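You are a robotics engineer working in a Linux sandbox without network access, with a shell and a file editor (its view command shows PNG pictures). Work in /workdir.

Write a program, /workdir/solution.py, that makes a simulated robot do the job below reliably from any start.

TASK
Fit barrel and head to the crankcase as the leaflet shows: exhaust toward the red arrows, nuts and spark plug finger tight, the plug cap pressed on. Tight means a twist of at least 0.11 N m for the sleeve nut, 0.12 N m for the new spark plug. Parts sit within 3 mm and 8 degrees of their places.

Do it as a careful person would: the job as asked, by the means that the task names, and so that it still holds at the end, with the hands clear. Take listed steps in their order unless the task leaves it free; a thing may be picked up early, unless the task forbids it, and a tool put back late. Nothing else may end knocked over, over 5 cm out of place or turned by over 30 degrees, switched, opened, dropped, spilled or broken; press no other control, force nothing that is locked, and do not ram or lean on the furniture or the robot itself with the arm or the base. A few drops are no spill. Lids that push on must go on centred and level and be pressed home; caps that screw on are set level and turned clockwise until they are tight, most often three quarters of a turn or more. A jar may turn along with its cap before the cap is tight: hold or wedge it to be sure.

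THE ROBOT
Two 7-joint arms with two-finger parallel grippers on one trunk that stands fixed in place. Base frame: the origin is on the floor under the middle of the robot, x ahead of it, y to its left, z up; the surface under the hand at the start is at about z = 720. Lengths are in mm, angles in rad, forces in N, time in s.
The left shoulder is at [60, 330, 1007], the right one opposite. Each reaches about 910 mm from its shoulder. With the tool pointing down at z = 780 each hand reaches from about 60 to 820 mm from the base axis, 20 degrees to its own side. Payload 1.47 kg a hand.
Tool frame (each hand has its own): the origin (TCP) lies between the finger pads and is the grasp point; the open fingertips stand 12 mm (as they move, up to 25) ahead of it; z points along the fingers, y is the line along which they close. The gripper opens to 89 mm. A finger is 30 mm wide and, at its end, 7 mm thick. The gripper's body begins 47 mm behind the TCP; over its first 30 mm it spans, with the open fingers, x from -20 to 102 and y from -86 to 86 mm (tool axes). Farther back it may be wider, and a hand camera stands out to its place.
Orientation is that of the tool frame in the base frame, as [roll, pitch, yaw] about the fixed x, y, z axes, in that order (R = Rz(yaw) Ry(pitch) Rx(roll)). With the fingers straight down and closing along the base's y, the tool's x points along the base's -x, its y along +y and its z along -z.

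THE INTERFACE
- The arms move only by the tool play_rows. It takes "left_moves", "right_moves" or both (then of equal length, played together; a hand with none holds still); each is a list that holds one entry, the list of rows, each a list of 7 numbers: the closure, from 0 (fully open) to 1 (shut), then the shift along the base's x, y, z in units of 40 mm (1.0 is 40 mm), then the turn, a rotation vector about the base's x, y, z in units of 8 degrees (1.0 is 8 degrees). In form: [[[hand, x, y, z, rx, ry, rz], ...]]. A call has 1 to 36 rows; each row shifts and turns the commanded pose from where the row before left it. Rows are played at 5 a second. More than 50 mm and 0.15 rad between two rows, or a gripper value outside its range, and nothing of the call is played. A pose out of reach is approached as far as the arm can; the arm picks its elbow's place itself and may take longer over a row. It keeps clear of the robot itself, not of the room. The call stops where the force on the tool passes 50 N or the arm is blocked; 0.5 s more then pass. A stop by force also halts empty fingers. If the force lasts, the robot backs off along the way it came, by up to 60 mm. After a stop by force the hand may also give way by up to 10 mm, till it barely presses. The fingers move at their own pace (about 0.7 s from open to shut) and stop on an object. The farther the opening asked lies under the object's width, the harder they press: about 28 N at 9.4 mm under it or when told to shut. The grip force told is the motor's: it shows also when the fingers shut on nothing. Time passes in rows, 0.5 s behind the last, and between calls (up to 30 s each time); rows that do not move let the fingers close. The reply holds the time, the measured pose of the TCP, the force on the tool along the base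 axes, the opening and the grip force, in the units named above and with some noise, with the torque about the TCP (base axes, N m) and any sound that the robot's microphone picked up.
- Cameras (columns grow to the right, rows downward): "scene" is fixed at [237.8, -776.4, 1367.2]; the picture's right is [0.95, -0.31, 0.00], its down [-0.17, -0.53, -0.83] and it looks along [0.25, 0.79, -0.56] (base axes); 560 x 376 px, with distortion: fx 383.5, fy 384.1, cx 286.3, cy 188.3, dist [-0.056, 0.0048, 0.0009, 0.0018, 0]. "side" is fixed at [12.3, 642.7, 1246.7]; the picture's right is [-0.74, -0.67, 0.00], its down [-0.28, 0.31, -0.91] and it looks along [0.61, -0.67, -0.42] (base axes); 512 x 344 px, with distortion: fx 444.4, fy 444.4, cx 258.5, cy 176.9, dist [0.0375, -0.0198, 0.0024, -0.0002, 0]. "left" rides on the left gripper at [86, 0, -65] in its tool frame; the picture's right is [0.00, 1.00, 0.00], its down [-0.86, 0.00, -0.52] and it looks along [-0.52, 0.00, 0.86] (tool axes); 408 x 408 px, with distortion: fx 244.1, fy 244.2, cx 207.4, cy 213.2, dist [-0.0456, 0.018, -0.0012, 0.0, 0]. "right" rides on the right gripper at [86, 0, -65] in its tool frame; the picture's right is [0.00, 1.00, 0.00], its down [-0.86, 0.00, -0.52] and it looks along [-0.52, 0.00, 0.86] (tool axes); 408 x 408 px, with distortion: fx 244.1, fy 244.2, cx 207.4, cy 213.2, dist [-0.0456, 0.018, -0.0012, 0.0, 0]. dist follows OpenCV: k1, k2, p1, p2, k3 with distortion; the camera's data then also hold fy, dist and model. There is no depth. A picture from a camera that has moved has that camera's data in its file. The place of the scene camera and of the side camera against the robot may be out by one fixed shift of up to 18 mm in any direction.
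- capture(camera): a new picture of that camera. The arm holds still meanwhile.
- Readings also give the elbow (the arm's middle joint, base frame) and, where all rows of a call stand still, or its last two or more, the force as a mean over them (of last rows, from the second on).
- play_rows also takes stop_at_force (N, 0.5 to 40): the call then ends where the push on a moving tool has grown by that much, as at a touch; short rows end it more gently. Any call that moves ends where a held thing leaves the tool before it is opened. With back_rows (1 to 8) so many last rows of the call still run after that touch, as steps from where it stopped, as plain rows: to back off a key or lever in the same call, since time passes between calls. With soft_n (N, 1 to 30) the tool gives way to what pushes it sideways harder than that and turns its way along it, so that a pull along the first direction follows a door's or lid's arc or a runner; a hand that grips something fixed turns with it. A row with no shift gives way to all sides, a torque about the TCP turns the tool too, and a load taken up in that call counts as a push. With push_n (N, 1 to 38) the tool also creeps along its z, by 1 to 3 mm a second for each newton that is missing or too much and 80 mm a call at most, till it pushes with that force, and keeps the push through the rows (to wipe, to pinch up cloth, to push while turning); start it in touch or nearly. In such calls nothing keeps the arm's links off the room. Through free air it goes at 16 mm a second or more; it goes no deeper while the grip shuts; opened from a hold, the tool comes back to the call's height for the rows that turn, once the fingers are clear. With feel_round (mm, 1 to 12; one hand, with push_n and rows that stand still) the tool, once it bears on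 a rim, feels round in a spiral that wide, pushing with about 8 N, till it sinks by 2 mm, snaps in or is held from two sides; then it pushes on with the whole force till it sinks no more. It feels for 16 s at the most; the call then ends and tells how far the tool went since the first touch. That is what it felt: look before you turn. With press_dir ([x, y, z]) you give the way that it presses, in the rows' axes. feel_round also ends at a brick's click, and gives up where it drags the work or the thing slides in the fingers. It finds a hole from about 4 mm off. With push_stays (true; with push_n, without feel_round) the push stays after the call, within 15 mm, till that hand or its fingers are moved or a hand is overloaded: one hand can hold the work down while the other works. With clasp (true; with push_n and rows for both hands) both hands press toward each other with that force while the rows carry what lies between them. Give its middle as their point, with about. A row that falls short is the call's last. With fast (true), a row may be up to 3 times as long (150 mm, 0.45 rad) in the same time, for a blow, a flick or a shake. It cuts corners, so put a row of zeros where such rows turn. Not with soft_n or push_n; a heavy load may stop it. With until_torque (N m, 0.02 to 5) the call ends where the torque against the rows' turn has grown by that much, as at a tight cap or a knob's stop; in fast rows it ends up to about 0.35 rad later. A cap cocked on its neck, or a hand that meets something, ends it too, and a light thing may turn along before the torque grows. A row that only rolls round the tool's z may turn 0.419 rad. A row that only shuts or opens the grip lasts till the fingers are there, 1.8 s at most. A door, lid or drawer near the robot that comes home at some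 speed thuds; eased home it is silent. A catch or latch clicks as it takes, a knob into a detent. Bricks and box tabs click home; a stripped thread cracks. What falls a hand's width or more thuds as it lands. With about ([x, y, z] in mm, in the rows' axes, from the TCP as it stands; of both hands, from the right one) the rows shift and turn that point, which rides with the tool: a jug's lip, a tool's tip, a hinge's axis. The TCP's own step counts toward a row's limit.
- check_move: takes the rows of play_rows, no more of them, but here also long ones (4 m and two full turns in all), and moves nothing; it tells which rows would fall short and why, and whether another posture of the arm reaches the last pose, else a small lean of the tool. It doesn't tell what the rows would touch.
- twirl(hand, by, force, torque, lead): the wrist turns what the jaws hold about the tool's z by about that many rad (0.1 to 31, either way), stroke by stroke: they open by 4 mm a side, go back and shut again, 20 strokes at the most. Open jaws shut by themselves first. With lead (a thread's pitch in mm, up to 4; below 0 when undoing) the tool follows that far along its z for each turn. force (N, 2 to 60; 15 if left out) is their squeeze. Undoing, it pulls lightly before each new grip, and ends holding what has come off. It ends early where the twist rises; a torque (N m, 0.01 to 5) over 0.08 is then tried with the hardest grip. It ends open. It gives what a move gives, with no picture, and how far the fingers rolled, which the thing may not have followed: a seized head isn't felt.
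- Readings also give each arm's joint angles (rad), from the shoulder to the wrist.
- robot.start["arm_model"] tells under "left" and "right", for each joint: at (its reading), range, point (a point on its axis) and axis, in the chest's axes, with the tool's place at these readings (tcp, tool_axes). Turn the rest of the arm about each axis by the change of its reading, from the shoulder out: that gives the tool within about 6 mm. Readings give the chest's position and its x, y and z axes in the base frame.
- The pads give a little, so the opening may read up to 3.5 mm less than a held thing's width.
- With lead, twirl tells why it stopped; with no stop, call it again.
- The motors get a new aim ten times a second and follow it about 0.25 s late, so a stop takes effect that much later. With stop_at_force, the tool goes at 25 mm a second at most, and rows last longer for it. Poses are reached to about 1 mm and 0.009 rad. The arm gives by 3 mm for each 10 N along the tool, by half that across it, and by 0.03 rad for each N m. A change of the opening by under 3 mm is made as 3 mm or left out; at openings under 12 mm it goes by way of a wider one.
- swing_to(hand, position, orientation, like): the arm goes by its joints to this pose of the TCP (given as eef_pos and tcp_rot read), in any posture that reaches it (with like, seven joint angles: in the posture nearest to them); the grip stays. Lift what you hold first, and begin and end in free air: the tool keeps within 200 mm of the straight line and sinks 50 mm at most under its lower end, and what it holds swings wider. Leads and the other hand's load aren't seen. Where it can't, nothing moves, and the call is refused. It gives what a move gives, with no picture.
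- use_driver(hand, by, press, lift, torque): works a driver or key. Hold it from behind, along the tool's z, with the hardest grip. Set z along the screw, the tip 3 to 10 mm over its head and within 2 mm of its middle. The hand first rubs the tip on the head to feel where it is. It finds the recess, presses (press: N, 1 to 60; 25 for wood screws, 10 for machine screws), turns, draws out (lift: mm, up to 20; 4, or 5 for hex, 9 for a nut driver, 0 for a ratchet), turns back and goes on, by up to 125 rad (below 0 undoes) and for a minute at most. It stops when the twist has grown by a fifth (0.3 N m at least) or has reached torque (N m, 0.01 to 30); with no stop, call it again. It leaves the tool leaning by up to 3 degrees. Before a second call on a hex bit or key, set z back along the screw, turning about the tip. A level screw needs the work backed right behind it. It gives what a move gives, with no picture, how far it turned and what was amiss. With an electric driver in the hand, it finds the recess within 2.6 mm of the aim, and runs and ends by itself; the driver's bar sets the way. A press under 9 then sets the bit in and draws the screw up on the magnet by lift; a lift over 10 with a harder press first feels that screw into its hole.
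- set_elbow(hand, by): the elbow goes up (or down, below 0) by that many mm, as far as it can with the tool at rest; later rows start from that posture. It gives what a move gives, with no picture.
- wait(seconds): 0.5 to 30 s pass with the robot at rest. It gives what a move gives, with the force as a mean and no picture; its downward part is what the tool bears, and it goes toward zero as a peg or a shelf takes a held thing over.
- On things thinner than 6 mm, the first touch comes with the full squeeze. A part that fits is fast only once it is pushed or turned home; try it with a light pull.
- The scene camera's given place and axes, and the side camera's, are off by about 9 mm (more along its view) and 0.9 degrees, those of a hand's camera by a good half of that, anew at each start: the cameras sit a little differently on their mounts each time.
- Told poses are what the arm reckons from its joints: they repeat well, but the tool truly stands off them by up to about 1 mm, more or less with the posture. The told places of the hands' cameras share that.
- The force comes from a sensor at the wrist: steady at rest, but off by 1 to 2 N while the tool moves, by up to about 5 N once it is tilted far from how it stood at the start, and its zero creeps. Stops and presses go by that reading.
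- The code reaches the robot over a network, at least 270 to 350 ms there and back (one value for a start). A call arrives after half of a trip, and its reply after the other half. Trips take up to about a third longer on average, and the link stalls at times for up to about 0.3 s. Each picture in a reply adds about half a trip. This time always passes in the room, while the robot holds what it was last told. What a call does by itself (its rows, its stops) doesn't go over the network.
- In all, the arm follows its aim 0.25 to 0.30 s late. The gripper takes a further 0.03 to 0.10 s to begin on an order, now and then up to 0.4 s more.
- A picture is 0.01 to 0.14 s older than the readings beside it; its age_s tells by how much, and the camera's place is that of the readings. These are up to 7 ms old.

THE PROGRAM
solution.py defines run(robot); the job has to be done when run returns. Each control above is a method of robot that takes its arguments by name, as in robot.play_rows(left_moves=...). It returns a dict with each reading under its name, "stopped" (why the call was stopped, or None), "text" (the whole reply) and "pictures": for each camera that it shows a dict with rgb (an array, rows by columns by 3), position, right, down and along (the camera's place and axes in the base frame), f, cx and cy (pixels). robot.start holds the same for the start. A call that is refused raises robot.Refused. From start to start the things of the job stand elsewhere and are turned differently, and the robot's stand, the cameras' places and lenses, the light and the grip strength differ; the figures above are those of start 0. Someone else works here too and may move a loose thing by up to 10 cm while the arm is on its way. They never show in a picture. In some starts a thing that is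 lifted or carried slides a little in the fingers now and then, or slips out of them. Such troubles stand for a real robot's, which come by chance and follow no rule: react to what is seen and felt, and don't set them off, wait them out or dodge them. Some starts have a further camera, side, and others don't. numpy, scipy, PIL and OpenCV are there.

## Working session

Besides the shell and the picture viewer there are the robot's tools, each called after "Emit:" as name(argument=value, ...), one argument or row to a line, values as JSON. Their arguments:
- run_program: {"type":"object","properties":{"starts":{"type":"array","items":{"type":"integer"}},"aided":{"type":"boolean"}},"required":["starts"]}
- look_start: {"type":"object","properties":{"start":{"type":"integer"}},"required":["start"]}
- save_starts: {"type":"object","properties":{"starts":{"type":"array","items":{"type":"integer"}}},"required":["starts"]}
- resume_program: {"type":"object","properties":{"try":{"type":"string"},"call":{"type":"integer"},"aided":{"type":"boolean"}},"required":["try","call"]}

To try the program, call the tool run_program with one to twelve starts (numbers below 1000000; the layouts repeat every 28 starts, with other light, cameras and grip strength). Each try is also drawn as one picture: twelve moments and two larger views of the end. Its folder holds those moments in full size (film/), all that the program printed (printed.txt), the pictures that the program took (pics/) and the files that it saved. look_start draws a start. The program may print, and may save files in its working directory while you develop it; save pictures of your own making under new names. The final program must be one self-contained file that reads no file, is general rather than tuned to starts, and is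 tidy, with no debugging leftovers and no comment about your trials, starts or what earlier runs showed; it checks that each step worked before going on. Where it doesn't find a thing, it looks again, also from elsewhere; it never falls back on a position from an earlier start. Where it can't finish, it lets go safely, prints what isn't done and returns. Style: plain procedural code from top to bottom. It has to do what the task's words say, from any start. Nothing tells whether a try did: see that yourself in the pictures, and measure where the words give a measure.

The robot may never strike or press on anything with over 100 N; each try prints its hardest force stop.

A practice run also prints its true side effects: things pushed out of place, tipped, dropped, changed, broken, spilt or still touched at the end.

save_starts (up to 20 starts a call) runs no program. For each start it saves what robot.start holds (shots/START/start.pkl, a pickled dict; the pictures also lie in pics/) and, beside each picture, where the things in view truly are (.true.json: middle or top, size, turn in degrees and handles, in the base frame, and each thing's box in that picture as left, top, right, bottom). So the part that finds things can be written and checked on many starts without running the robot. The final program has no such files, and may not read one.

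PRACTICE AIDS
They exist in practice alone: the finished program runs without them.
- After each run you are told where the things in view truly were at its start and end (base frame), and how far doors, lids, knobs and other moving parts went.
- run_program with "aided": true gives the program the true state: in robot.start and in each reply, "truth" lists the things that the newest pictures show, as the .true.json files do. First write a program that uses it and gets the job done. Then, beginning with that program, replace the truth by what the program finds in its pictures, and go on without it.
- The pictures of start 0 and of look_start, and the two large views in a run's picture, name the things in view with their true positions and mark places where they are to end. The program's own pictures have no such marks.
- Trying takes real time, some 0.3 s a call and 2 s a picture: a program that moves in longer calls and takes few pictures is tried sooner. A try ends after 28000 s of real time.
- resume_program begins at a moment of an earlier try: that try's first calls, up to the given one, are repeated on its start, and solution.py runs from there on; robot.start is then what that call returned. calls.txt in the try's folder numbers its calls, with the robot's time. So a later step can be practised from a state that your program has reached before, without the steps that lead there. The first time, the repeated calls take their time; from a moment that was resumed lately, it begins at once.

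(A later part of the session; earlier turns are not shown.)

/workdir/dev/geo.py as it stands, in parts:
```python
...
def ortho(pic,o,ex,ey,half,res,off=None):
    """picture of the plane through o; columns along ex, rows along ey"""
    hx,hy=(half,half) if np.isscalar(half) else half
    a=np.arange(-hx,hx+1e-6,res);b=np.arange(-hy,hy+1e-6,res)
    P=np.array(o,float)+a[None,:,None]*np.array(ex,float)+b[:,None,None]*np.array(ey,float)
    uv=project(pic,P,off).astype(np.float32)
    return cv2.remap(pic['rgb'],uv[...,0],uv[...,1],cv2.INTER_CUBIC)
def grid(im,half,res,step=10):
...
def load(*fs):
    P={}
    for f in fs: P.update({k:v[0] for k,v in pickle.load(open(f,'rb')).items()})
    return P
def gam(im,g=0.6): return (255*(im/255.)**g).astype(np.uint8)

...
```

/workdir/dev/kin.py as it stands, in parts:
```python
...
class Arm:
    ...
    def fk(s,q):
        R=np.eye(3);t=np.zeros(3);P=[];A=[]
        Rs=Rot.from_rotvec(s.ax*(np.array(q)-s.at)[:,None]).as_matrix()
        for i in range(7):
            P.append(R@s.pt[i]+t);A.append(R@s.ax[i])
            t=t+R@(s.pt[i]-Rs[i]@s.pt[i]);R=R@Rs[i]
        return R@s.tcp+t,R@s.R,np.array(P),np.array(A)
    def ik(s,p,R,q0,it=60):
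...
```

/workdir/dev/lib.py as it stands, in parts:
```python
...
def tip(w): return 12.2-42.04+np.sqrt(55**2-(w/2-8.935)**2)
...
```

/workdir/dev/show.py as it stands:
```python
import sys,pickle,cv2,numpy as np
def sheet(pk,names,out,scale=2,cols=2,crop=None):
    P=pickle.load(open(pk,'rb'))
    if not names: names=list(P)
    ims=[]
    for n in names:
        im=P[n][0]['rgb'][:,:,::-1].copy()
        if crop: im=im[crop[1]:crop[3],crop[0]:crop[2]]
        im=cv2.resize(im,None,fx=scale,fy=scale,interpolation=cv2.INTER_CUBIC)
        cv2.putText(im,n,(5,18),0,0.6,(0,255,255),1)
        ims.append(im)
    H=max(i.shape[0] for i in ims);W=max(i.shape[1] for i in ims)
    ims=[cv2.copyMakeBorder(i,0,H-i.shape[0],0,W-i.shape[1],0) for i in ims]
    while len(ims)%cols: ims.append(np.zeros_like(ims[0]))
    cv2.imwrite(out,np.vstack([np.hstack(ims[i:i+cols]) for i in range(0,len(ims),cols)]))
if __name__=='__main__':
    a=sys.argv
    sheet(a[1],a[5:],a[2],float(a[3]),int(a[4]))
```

```bash
cd /workdir; head -40 runs/013_start0/printed.txt | cut -c1-220; python3 dev/show.py runs/013_start0/pics.pkl /tmp/a.png 1.4 3 w0_look w0_lift w0_hover w0_down w0_done w1_hover w3_done n0 n1
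```

```text
[ 611.46507988 -185.86310781  743.6       ] 0.162566291401919 0.8
fine 5 [-0.13  0.34  0.26]
grip 271.4 [611.5, -185.9, 765.6] F [0.0, 0.3, 0.5] T [-0.02, -0.03, 0.0] w 16.8 16.3  {}
lift 273.0 [611.4, -186.3, 780.9] F [-0.1, 0.0, 0.4] T [0.0, -0.03, -0.01] w 16.8 16.3  {}
   TRUE washer [613.0, -186.0, 758.0] -90.0 1 [757.0, 760.0]
   TRUE washer [613.0, -235.0, 743.0] -90.0 0 [742.0, 744.0]
   TRUE washer [613.0, -285.0, 743.0] -90.0 0 [742.0, 744.0]
   TRUE washer [613.0, -335.0, 743.0] -90.0 0 [742.0, 744.0]
[ 610.67126487 -187.37482393  758.6       ] 0.23837241681357868 0.475
inh [-0.81792906  1.1103338  22.29516657] [ 0.          0.         22.15827975]
fine 11 [-12.19  95.57  41.41]
head [542.48071883 -26.28976027 903.61521905] 0.5918906895874876 0.1550632911392405
down 291.1 [580.5, -89.9, 924.6] F [1.9, -0.8, -0.5] T [-0.09, -0.07, -0.05] w 16.8 16.2 stopped in row 3 (right hand): the force on the tool changed by as much as was asked; the  {}
washer at [581.5209532  -90.49215146 902.29342445]
  | heard: thud
   TRUE washer [584.0, -93.0, 743.0] -89.0 0 [742.0, 744.0]
   TRUE washer [613.0, -235.0, 743.0] -90.0 0 [742.0, 744.0]
   TRUE washer [613.0, -285.0, 743.0] -90.0 0 [742.0, 744.0]
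   TRUE washer [613.0, -335.0, 743.0] -90.0 0 [742.0, 744.0]
[ 611.23804812 -235.82028767  743.6       ] 0.19429342011958303 0.75
fine 11 [ 0.04 -0.22 -0.34]
grip 314.6 [611.1, -235.6, 766.0] F [-0.4, 0.3, 0.3] T [-0.06, -0.07, -0.01] w 16.8 16.6  {}
lift 316.2 [611.2, -235.6, 780.7] F [-0.1, -0.1, 0.0] T [0.01, -0.03, -0.01] w 16.8 16.1  {}
[ 611.2083712  -236.77372794  758.6       ] 0.3010941115612051 0.475
inh [ 0.10263936  1.20886718 22.09786896] [ 0.          0.         22.15827975]
fine 11 [-1.71  1.75 -7.2 ]
head [543.68697363 -24.8144262  904.24230378] 0.7830421435806778 0.189873417721519
down 335.3 [514.3, -4.3, 972.2] F [-3.0, -10.6, 2.9] T [-0.11, 0.04, 0.04] w 16.8 16.5 stopped in row 2 (right hand): the force on the tool changed by as much as was asked; the  {}
washer at [516.79201771  -4.26839098 950.20962583]
  | stops so far: 1, the hardest at 56 N
   TRUE washer [577.0, -74.0, 748.0] -92.0 3 [747.0, 750.0]
   TRUE washer [492.0, 86.0, 733.0] -3.0 0 [732.0, 734.0]
   TRUE washer [613.0, -285.0, 743.0] -90.0 0 [742.0, 744.0]
   TRUE washer [613.0, -335.0, 743.0] -90.0 0 [742.0, 744.0]
[ 611.24939247 -285.69371478  743.6       ] 0.13090699254820565 0.85
fine 11 [-0.29  0.41  0.73]
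grip 363.5 [612.6, -284.8, 766.7] F [-0.1, 0.1, 0.3] T [-0.01, -0.01, -0.01] w 16.8 16.8  {}
lift 365.1 [612.1, -285.5, 781.9] F [0.0, 0.0, 0.6] T [-0.01, 0.02, -0.01] w 16.8 16.5  {}
[ 611.32585207 -286.79917247  758.6       ] 0.2185494871295206 0.475
inh [-6.85211645  1.30669846 22.2826882 ] [-7.          0.         21.65827975]
```

View /tmp/a.png

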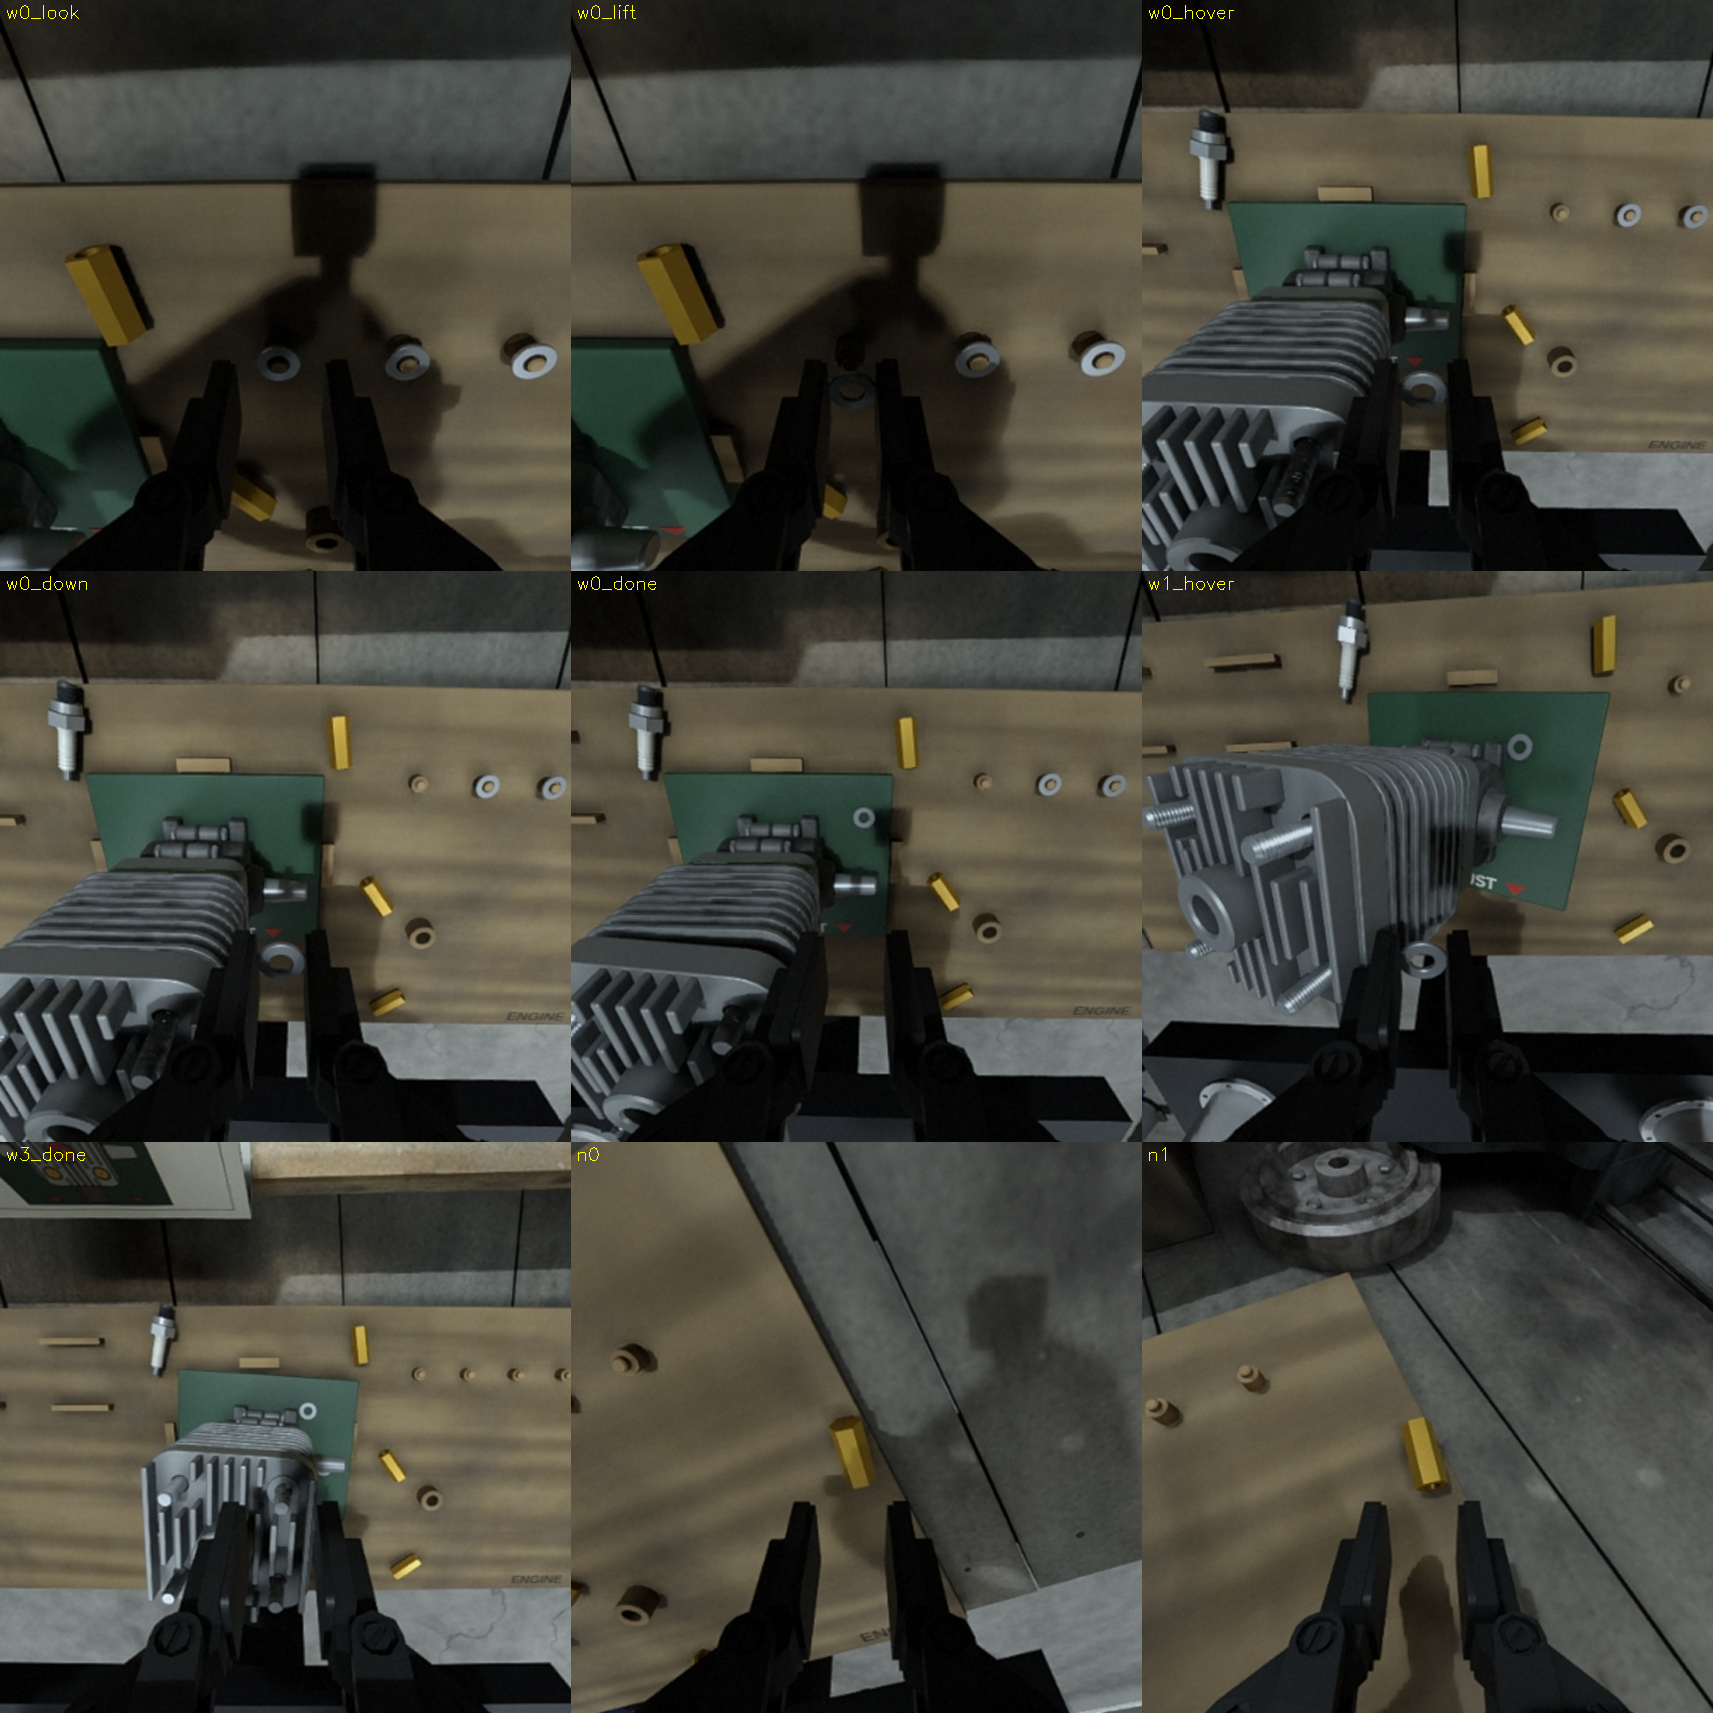

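```bash
cd /workdir; python3 - <<'E'
import pickle
for f in ('runs/012_start0/pics.pkl','runs/013_start0/pics.pkl'):
  P=pickle.load(open(f,'rb'))
  for n,(p,r) in P.items(): print(n,r['clock'],r['right_eef_pos'],r['right_joint angles'],r['right_elbow'],r['stopped'])
print(P['w0_hover'][1]['text'])
st=pickle.load(open('shots/0/start.pkl','rb'));print(st['arm_model'])
E
sed -n 186,215p runs/013_start0/calls.txt | tr '\n' ';'
```

```text
c0 222.7 [526.6, -34.0, 1008.1] [1.248, 0.084, -0.698, 1.927, 0.052, 0.89, 0.01] [111.9, -278.9, 1295.9] None
c1 226.0 [533.6, -16.9, 1009.4] [1.335, 0.38, -0.834, 1.585, 0.115, 1.239, 1.211] [131.0, -200.9, 1266.0] None
c2 229.1 [543.2, -26.4, 1010.7] [1.29, 0.487, -0.962, 1.482, 0.403, 1.381, 2.053] [146.9, -184.9, 1252.0] None
c3 234.0 [582.0, -37.4, 1053.2] [0.897, 0.504, -0.576, 1.19, 0.264, 1.518, -0.162] [194.8, -206.9, 1241.9] None
c4 237.3 [546.1, -41.1, 999.5] [0.782, 0.279, -0.36, 1.632, 0.283, 1.216, -1.401] [164.0, -253.0, 1275.1] None
c5 240.4 [540.8, -24.2, 1010.7] [0.78, 0.332, -0.262, 1.501, 0.089, 1.319, -2.286] [172.0, -239.0, 1266.9] None
c6 245.2 [493.2, -19.7, 990.1] [0.777, -0.106, -0.147, 2.299, -0.162, 0.431, 0.234] [80.1, -321.2, 1304.0] None
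w0 250.2 [583.5, -186.5, 791.3] [0.627, 0.408, -0.335, 2.187, 0.147, 0.323, 0.201] [201.0, -249.0, 1256.1] None
n0 252.7 [490.2, -184.4, 794.3] [0.141, 0.162, 0.227, 2.566, 0.487, 0.087, -0.731] [155.0, -305.0, 1288.0] None
n1 255.4 [461.9, -203.9, 786.7] [-1.145, 1.218, 1.159, 2.873, 0.155, -0.962, -1.421] [220.0, -567.0, 1089.3] None
w0_look 262.9 [611.3, -186.8, 779.8] [-0.047, 1.4, 1.204, 0.756, 1.96, -1.442, -2.485] [353.9, -294.9, 1038.9] None
w0_lift 273.0 [611.4, -186.3, 780.9] [-0.031, 1.403, 1.204, 0.731, 1.957, -1.454, -2.496] [353.0, -290.0, 1037.0] None
w0_hover 289.1 [580.3, -90.1, 925.0] [0.279, 1.232, 1.21, 0.428, 2.002, -1.656, -2.47] [318.1, -205.0, 1087.0] None
w0_down 291.1 [580.5, -89.9, 924.6] [0.272, 1.229, 1.21, 0.445, 2.004, -1.651, -2.468] [319.0, -207.1, 1088.1] stopped in row 3 (right hand): the force on the tool changed by as much as was asked; the commanded pose now lies on the row's line, as far along as the tool got
w0_done 294.5 [580.3, -91.4, 935.2] [0.269, 1.21, 1.206, 0.45, 2.012, -1.658, -2.464] [318.0, -208.1, 1093.0] None
w1_look 300.0 [611.2, -234.3, 779.4] [-0.066, 1.227, 0.742, 0.836, 2.417, -1.281, -2.653] [351.0, -313.9, 1069.0] None
w1_lift 316.2 [611.2, -235.6, 780.7] [-0.075, 1.223, 0.752, 0.845, 2.409, -1.281, -2.648] [349.8, -316.1, 1071.1] None
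w1_hover 333.4 [514.5, -0.4, 971.0] [0.4, 0.979, 0.838, 0.703, 2.428, -1.517, -2.199] [287.2, -192.2, 1140.9] None
w1_down 335.3 [514.3, -4.3, 972.2] [0.389, 0.97, 0.838, 0.719, 2.428, -1.52, -2.194] [287.0, -194.1, 1144.0] stopped in row 2 (right hand): the force on the tool changed by as much as was asked; the commanded pose now lies on the row's line, as far along as the tool got
w1_done 340.2 [513.4, -0.5, 995.3] [0.499, 1.054, 0.857, 0.435, 2.365, -1.653, -2.276] [280.0, -164.9, 1122.0] None
w2_look 347.5 [612.9, -285.4, 780.9] [-0.258, 0.845, 0.623, 1.492, 2.403, -0.761, -2.506] [307.0, -364.1, 1170.0] None
w2_lift 365.1 [612.1, -285.5, 781.9] [-0.248, 0.834, 0.602, 1.494, 2.428, -0.752, -2.522] [306.0, -362.0, 1172.1] None
w2_hover 378.2 [516.1, -50.4, 965.4] [0.243, 0.684, 0.742, 1.243, 2.445, -1.253, -2.121] [260.0, -244.0, 1209.2] None
w2_down 380.4 [517.6, -56.2, 963.8] [0.236, 0.682, 0.74, 1.253, 2.44, -1.255, -2.119] [261.1, -245.0, 1209.9] stopped in row 5 (right hand): the force on the tool changed by as much as was asked; the commanded pose now lies on the row's line, as far along as the tool got
w2_done 385.1 [515.9, -50.7, 1014.5] [0.264, 0.7, 0.78, 1.073, 2.442, -1.398, -2.18] [259.8, -238.1, 1206.8] None
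w3_look 391.7 [613.6, -334.8, 780.8] [-0.403, 0.864, 0.696, 1.503, 2.358, -0.773, -2.578] [301.8, -397.2, 1167.1] None
w3_lift 399.6 [612.9, -335.3, 781.6] [-0.412, 0.862, 0.707, 1.511, 2.349, -0.773, -2.571] [301.0, -398.0, 1167.0] None
w3_hover 414.0 [571.1, -51.3, 965.4] [0.286, 0.942, 0.827, 0.806, 2.314, -1.412, -2.286] [295.9, -219.8, 1151.1] None
w3_down 416.1 [572.0, -51.4, 964.2] [0.281, 0.937, 0.826, 0.822, 2.314, -1.401, -2.279] [295.9, -220.9, 1152.0] stopped in row 4 (right hand): the force on the tool changed by as much as was asked; the commanded pose now lies on the row's line, as far along as the tool got
w3_done 419.8 [571.2, -51.9, 998.8] [0.401, 1.033, 0.853, 0.476, 2.248, -1.578, -2.402] [291.9, -188.0, 1127.0] None
n0 425.5 [529.5, -404.6, 819.5] [-0.658, 0.833, 0.836, 1.548, 2.464, -1.066, -2.356] [274.0, -445.9, 1178.0] None
n1 429.1 [469.5, -376.4, 786.6] [-0.187, 0.672, 0.4, 2.791, 0.621, -1.328, -0.049] [280.0, -351.1, 1206.0] None
clock: 289.1
left_eef_pos: [400.9, 298.9, 1079.8]
left_tcp_rot: [3.14, 0.0, 0.003]
left_contact_force: [0.1, -0.2, -0.1]
left_wrist_torque: [0.04, 0.04, 0.0]
left_gripper_width: 88.8
left_grip_force: 0.1
left_joint angles: [0.934, -0.602, -0.609, 2.145, -0.328, 1.513, 0.435]
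left_elbow: [6.0, 453.1, 1273.1]
right_eef_pos: [580.3, -90.1, 925.0]
right_tcp_rot: [-3.119, -0.082, 0.007]
right_contact_force: [1.7, -2.1, -0.2]
right_wrist_torque: [-0.06, -0.06, -0.04]
right_gripper_width: 16.8
right_grip_force: 16.4
right_joint angles: [0.279, 1.232, 1.21, 0.428, 2.002, -1.656, -2.47]
right_elbow: [318.1, -205.0, 1087.0]
right hand out of reach, approached as far as the arm can: row 1 (row 1: joint 6 at its end (1 is at the shoulder); short by 31.0 mm and 0.0 rad)
right joints allow a turn about the tool's z of: [5.585, -0.698]
chest position: [-0.0, -0.2, 1006.9]
chest axes: [[1.0, 0.0, -0.0001], [0.0, 1.0, 0.0001], [0.0001, -0.0001, 1.0]]
{'left': {'at': [0.91193, -0.32376, -0.25779, 1.77936, -0.08168, 1.67552, -2.48256], 'range': [[-3.05433, 3.05433], [-2.02458, 2.05949], [-3.05433, 3.05433], [-0.05236, 3.15905], [-3.05433, 3.05433], [-1.65806, 3.10669], [-3.05433, 3.05433]], 'point': [[60.0, 330.0, 0.0], [60.0, 330.0, 0.0], [2.9, 403.7, 277.8], [43.0, 373.8, 293.9], [309.9, 175.4, 406.6], [309.9, 175.4, 406.6], [370.0, 128.9, 309.6]], 'axis': [[0.0, 0.0, -1.0], [0.7906, 0.6123, 0.0], [0.1948, -0.2515, -0.9481], [0.6165, 0.7831, -0.0811], [-0.7867, 0.6085, -0.1046], [0.6118, 0.791, 0.0], [-0.0001, 0.0001, 1.0]], 'slides': [False, False, False, False, False, False, False], 'tcp': [370.0, 128.9, 159.8], 'tool_axes': [[-1.0, -0.0007, -0.0001], [-0.0007, 1.0, -0.0001], [0.0001, -0.0001, -1.0]]}, 'right': {'at': [1.11911, -0.52761, -0.42569, 1.97344, -0.21084, 1.65492, -2.41431], 'range': [[-3.05433, 3.05433], [-2.02458, 2.05949], [-3.05433, 3.05433], [-0.05236, 3.15905], [-3.05433, 3.05433], [-1.65806, 3.10669], [-3.05433, 3.05433]], 'point': [[60.0, -330.0, 0.0], [60.0, -330.0, 0.0], [-4.4, -462.7, 253.2], [33.2, -435.0, 277.2], [294.0, -224.2, 381.3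], [294.0, -224.2, 381.3], [350.7, -173.7, 284.2]], 'axis': [[0.0, 0.0, 1.0], [-0.8997, 0.4364, 0.0], [-0.2197, -0.453, 0.864], [-0.6637, 0.7185, 0.2079], [0.7439, 0.6631, 0.0832], [-0.6653, 0.7466, -0.0006], [-0.0002, -0.001, -1.0]], 'slides': [False, False, False, False, False, False, False], 'tcp': [350.7, -173.9, 134.4], 'tool_axes': [[-1.0, -0.0006, 0.0002], [-0.0006, 1.0, -0.001], [-0.0002, -0.001, -1.0]]}}
186 258.8 s play_rows;187 261.2 s play_rows;188 262.9 s play_rows;189 263.2 s capture;190 264.4 s play_rows;191 265.4 s play_rows;192 266.7 s play_rows;193 267.7 s play_rows;194 268.7 s play_rows;195 269.8 s play_rows;196 271.4 s play_rows;197 273.0 s play_rows;198 273.3 s capture;199 273.8 s capture;200 275.4 s play_rows;201 276.6 s play_rows;202 277.6 s play_rows;203 278.7 s play_rows;204 279.7 s play_rows;205 280.9 s play_rows;206 281.9 s play_rows;207 282.9 s play_rows;208 283.9 s play_rows;209 285.0 s play_rows;210 286.0 s play_rows;211 287.1 s play_rows;212 288.1 s play_rows;213 289.1 s play_rows;214 289.5 s capture;215 291.1 s play_rows;
```

```bash
cd /workdir/dev; cat > m8.py <<'E'
from lib import *
import kin
np.set_printoptions(precision=2,suppress=True,linewidth=150)
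st=pickle.load(open('/workdir/shots/0/start.pkl','rb'))
a=kin.Arm(st,'right')
P=pickle.load(open('../runs/012_start0/pics.pkl','rb'))
q=np.array([1.042, -0.571, -0.623, 2.213, -0.325, 1.419, 0.553])
from scipy.spatial.transform import Slerp
for n in ['c%d'%i for i in range(7)]:
    r=P[n][1];p0,R0=a.fk(q)[:2];p1=np.array(r['right_eef_pos']);R1=Rot.from_euler('xyz',r['right_tcp_rot'])
    sl=Slerp([0,1],Rot.concatenate([Rot.from_matrix(R0),R1]))
    for t in np.linspace(0,1,30): q,e=a.ik(p0+(p1-p0)*t,sl(t).as_matrix(),q)
    print(n,q,np.array(r['right_joint angles'])-q);q=np.array(r['right_joint angles'])
# finger overlays
ims=[]
for f,n,h in (('013','w2_hover','right'),('013','n0','right'),('012','w0','right'),('005','self_1','left'),('005','self_0.8','left'),('011','g_done','left')):
    pic,r=pickle.load(open('../runs/%s_start0/pics.pkl'%f,'rb'))[n]
    off=np.load('off0_%s.npy'%h);w=r[h+'_gripper_width'];R=Rot.from_euler('xyz',r[h+'_tcp_rot']).as_matrix();p=np.array(r[h+'_eef_pos'])
    im=ortho(pic,p+R@[15,0,0],R[:,1],-R[:,2],(60,35),0.125,off)
    ims.append(grid(gam(im,.5),(60,35),.125,10));print(n,w,tip(w))
cv2.imwrite('/tmp/a.png',np.vstack([np.hstack(ims[i:i+2]) for i in (0,2,4)]))
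E
python3 m8.py
```

```text
c0 [ 1.31  0.09 -0.76  1.93  0.06  0.89  0.  ] [-0.06 -0.    0.07  0.   -0.01  0.    0.01]
c1 [ 1.31  0.37 -0.8   1.58  0.1   1.24  1.22] [ 0.03  0.01 -0.04  0.    0.02  0.   -0.01]
c2 [ 1.29  0.48 -0.96  1.48  0.4   1.38  2.05] [ 0.    0.   -0.01 -0.    0.    0.   -0.  ]
c3 [ 0.89  0.5  -0.57  1.19  0.26  1.52 -0.16] [ 0.01  0.   -0.01  0.    0.01  0.   -0.  ]
c4 [ 0.82  0.28 -0.4   1.63  0.3   1.22 -1.41] [-0.04 -0.    0.04  0.   -0.01 -0.    0.01]
c5 [ 0.76  0.33 -0.24  1.5   0.08  1.32 -2.28] [ 0.02  0.   -0.02  0.    0.01 -0.   -0.  ]
c6 [ 0.84 -0.11 -0.21  2.3  -0.18  0.43  0.24] [-0.06  0.    0.06 -0.    0.01 -0.   -0.01]
w2_hover 16.8 25.157397892991266
n0 24.0 25.074531546759093
w0 88.8 12.198479694203979
self_1 0.0 24.429381560876475
self_0.8 17.9 25.15999795454542
g_done 88.8 12.198479694203979
```

View /tmp/a.png

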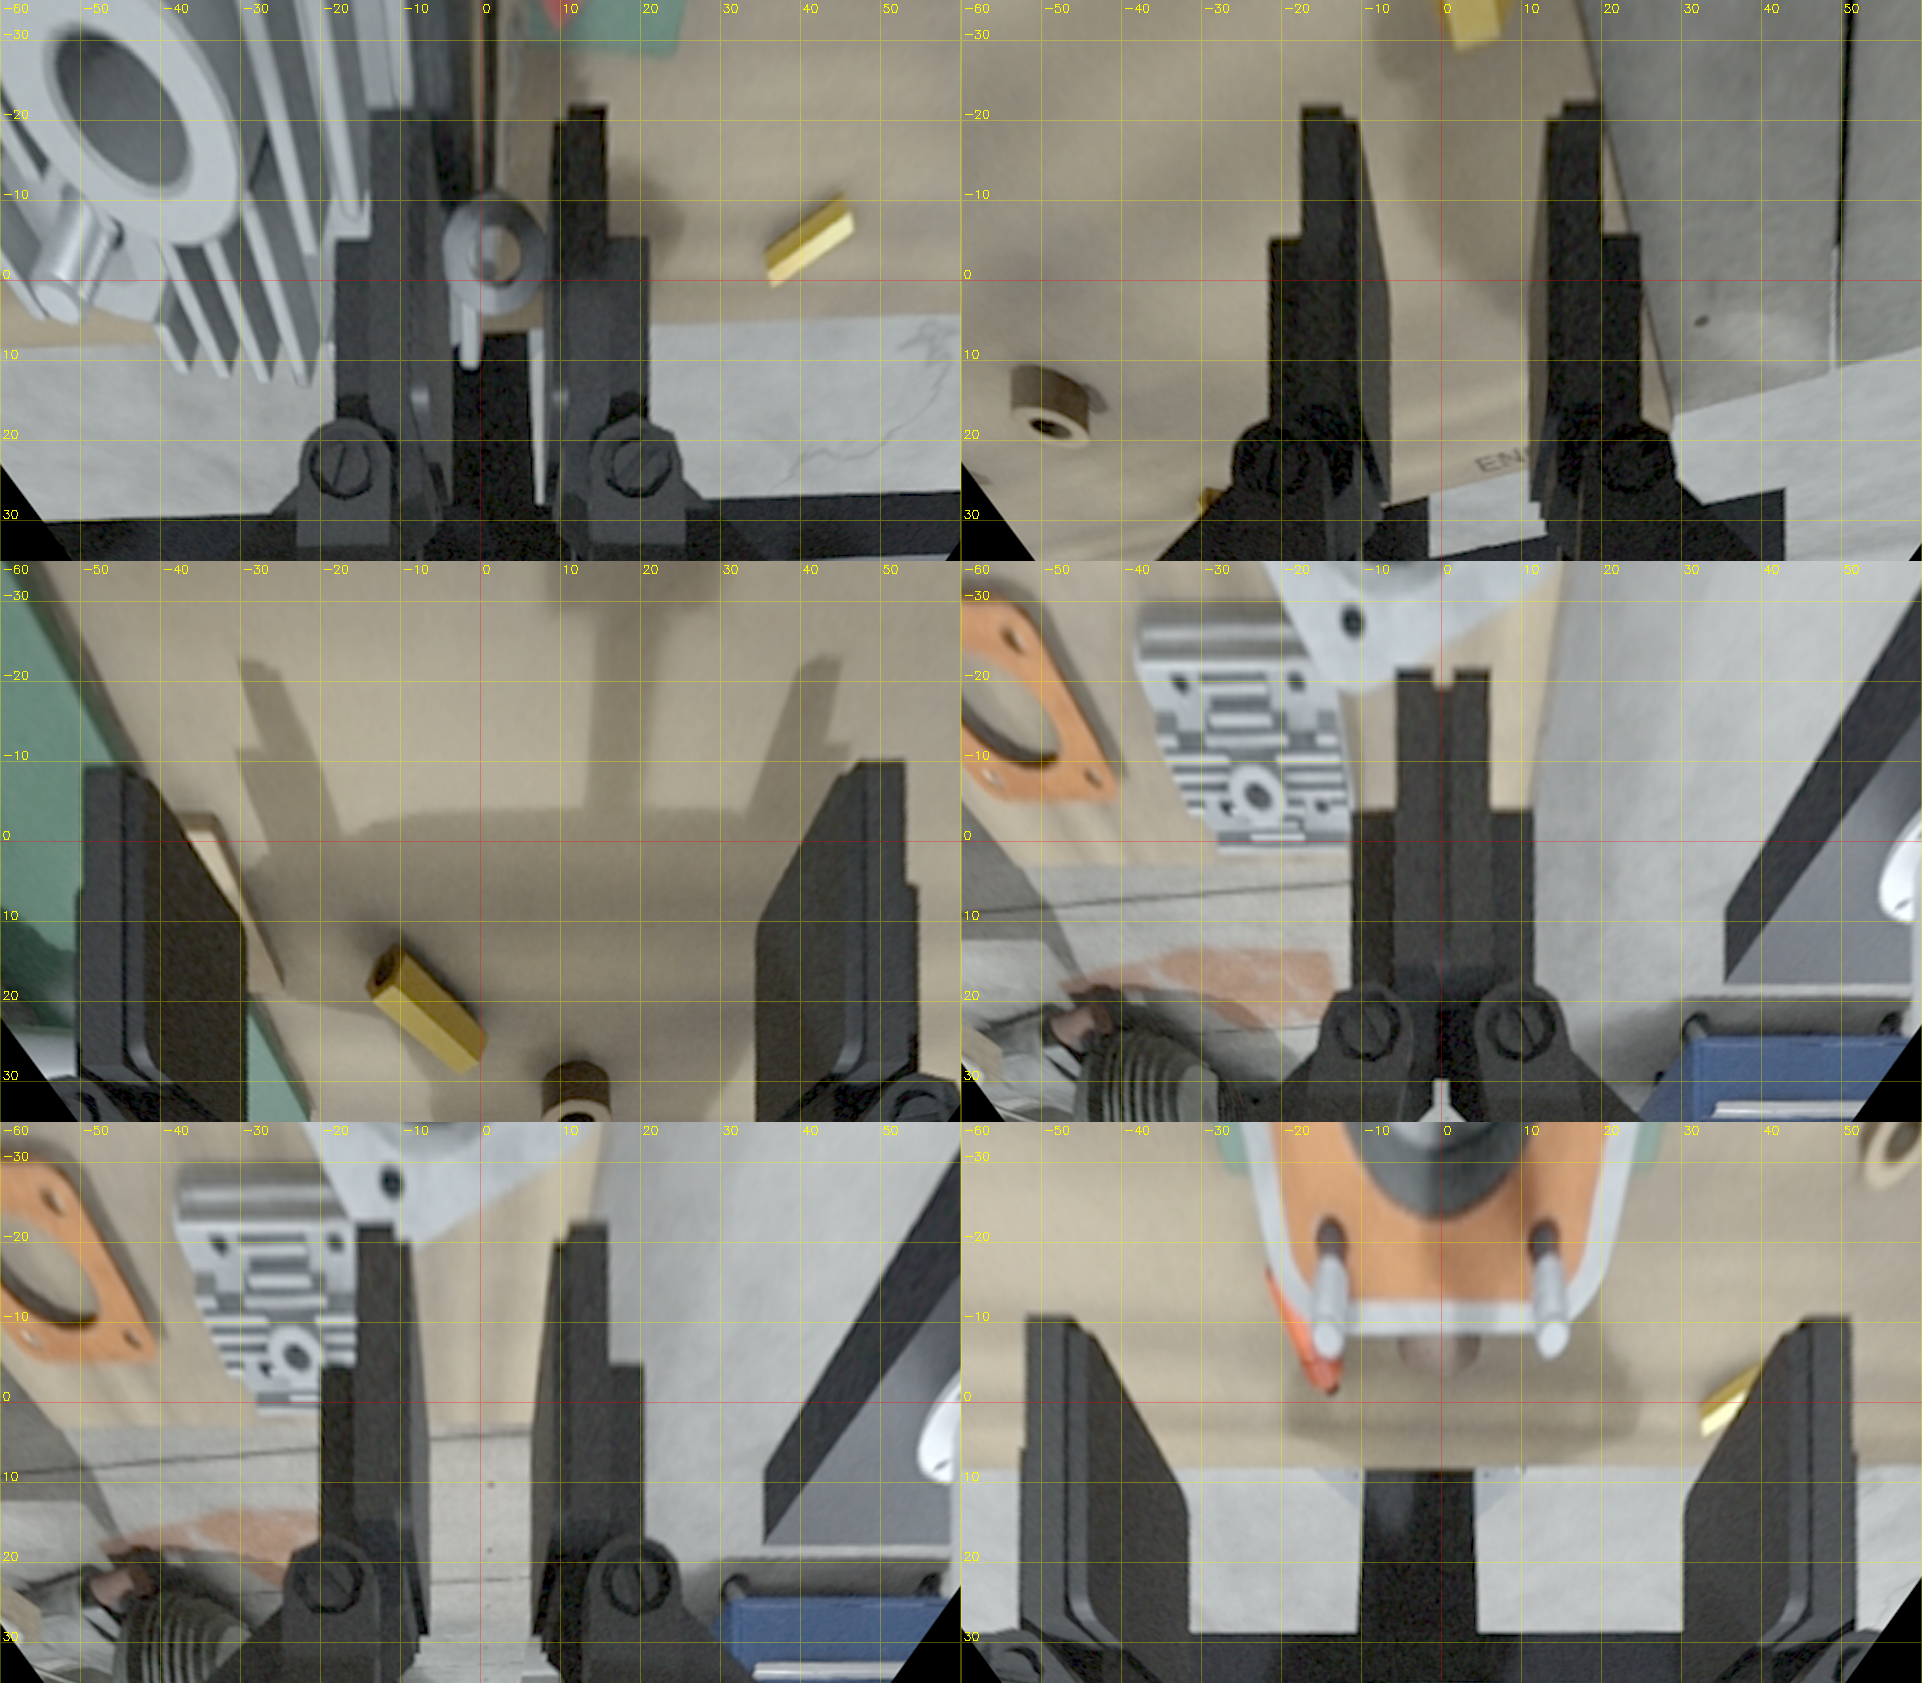

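```bash
cd /workdir/dev; cat > m9.py <<'E'
from lib import *
P=pickle.load(open('../runs/005_start0/pics.pkl','rb'))
off=np.load('off0_right.npy');ims=[]
for n,ax in (('grip_side',0),('grip_open',1)):
    pic,r=P[n];h='left';R=Rot.from_euler('xyz',r[h+'_tcp_rot']).as_matrix();p=np.array(r[h+'_eef_pos'])
    print((np.array(pic['position'])-p)@R)
    im=ortho(pic,p+R@[0,0,-100],R[:,ax],-R[:,2],(130,140),0.28,off)
    ims.append(grid(gam(im,.5),(130,140),.28,20))
cv2.imwrite('/tmp/a.png',np.hstack(ims))
E
python3 m9.py; cd ..; python3 - <<'E'
import json,glob,collections
import numpy as np
D=collections.defaultdict(list)
for s in range(28):
    d={}
    for f in glob.glob(f'shots/{s}/pics/*.true.json'):
        for t in json.load(open(f))['things']: d[(t['name'],tuple(t['centre']))]=t
    g=[t for k,t in d.items() if k[0]=='base gasket'][0];C=np.array(g['centre'])[:2]-[70,185]
    for k,t in d.items():
        if not any(n in k[0] for n in('gasket','washer','nut','plug','barrel','finned','crankcase')): D[k[0]].append((s,tuple((np.array(k[1][:2])-C).astype(int).tolist()),t['size'],t['foot_top_z'],t['yaw']))
for k,v in D.items(): print(k,[(a[0],a[1]) for a in v],v[0][2:])
E
```

```text
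[  20.66311785 -290.73822874  -71.81843713]
[290.02422448  20.06556586 -71.96813379]
leaflet [(1, (249, 190)), (2, (249, 190)), (5, (243, 197)), (6, (233, 192)), (8, (249, 190)), (9, (249, 190)), (12, (232, 194)), (14, (249, 190)), (16, (249, 190)), (21, (242, 200)), (23, (234, 201)), (24, (249, 190))] ([420.0, 136.0, 290.0], [850.0, 1140.0], -90.0)
hammer [(1, (293, -202))] ([237.0, 77.0, 22.0], [850.0, 872.0], -93.0)
engine board [(3, (-30, 0)), (11, (-30, 0)), (13, (-30, 0)), (18, (-30, 0)), (19, (-30, 0)), (25, (-30, 0))] ([780.0, 330.0, 28.0], [720.0, 748.0], -90.0)
clutch cover [(4, (-37, -692)), (15, (-37, -692))] ([99.0, 110.0, 41.0], [720.0, 761.0], -90.0)
```

View /tmp/a.png

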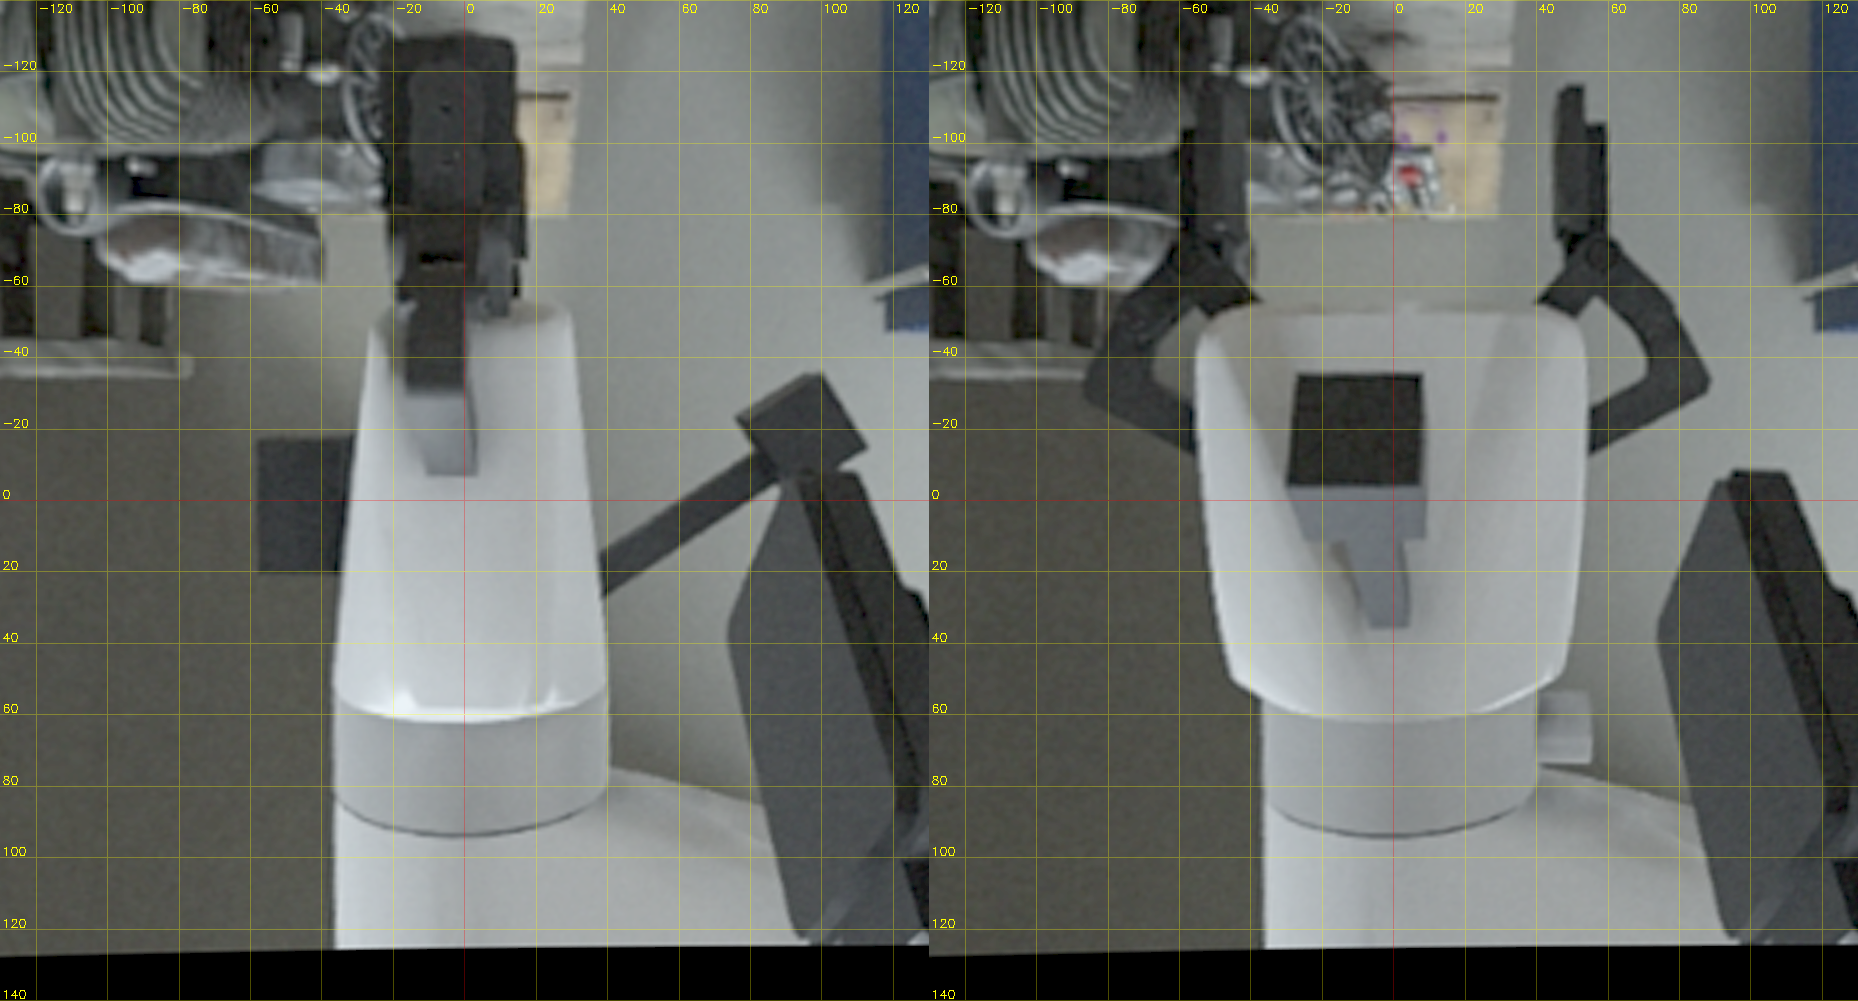

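```bash
cd /workdir/dev; cat > m10.py <<'E'
from lib import *
P=load('../runs/012_start0/pics.pkl','../runs/011_start0/pics.pkl','../runs/005_start0/pics.pkl','../runs/006_start0/pics.pkl','../runs/004_start0/pics.pkl')
R=np.load('off0_right.npy');L=np.load('off0_left.npy')
st=pickle.load(open('/workdir/shots/0/start.pkl','rb'))
C=np.array([543,-25,0.])
ims=[]
for pic,off,z in ((P['c6'],R,850),(st['pictures']['scene'],None,850),(st['pictures']['scene'],None,732),(st['pictures']['side'],None,732)):
    ims.append(grid(gam(ortho(pic,C+[0,0,z],[0,-1,0],[-1,0,0],(700,350),1.5,off),.7),(700,350),1.5,100))
cv2.imwrite('/tmp/a.png',np.vstack([np.hstack(ims[:2]),np.hstack(ims[2:])]))
ims=[]
for n,off in (('cc',L),('cc_a',L),('cc_b',L),('cc_c',L),('cc_d',L),('cc_side_lo',R)):
    ims.append(cv2.resize(gam(P[n]['rgb'][:,:,::-1],.7),None,fx=1.5,fy=1.5,interpolation=cv2.INTER_CUBIC))
cv2.imwrite('/tmp/b.png',np.vstack([np.hstack(ims[:3]),np.hstack(ims[3:])]))
E
python3 m10.py
```

```text
(no output)
```

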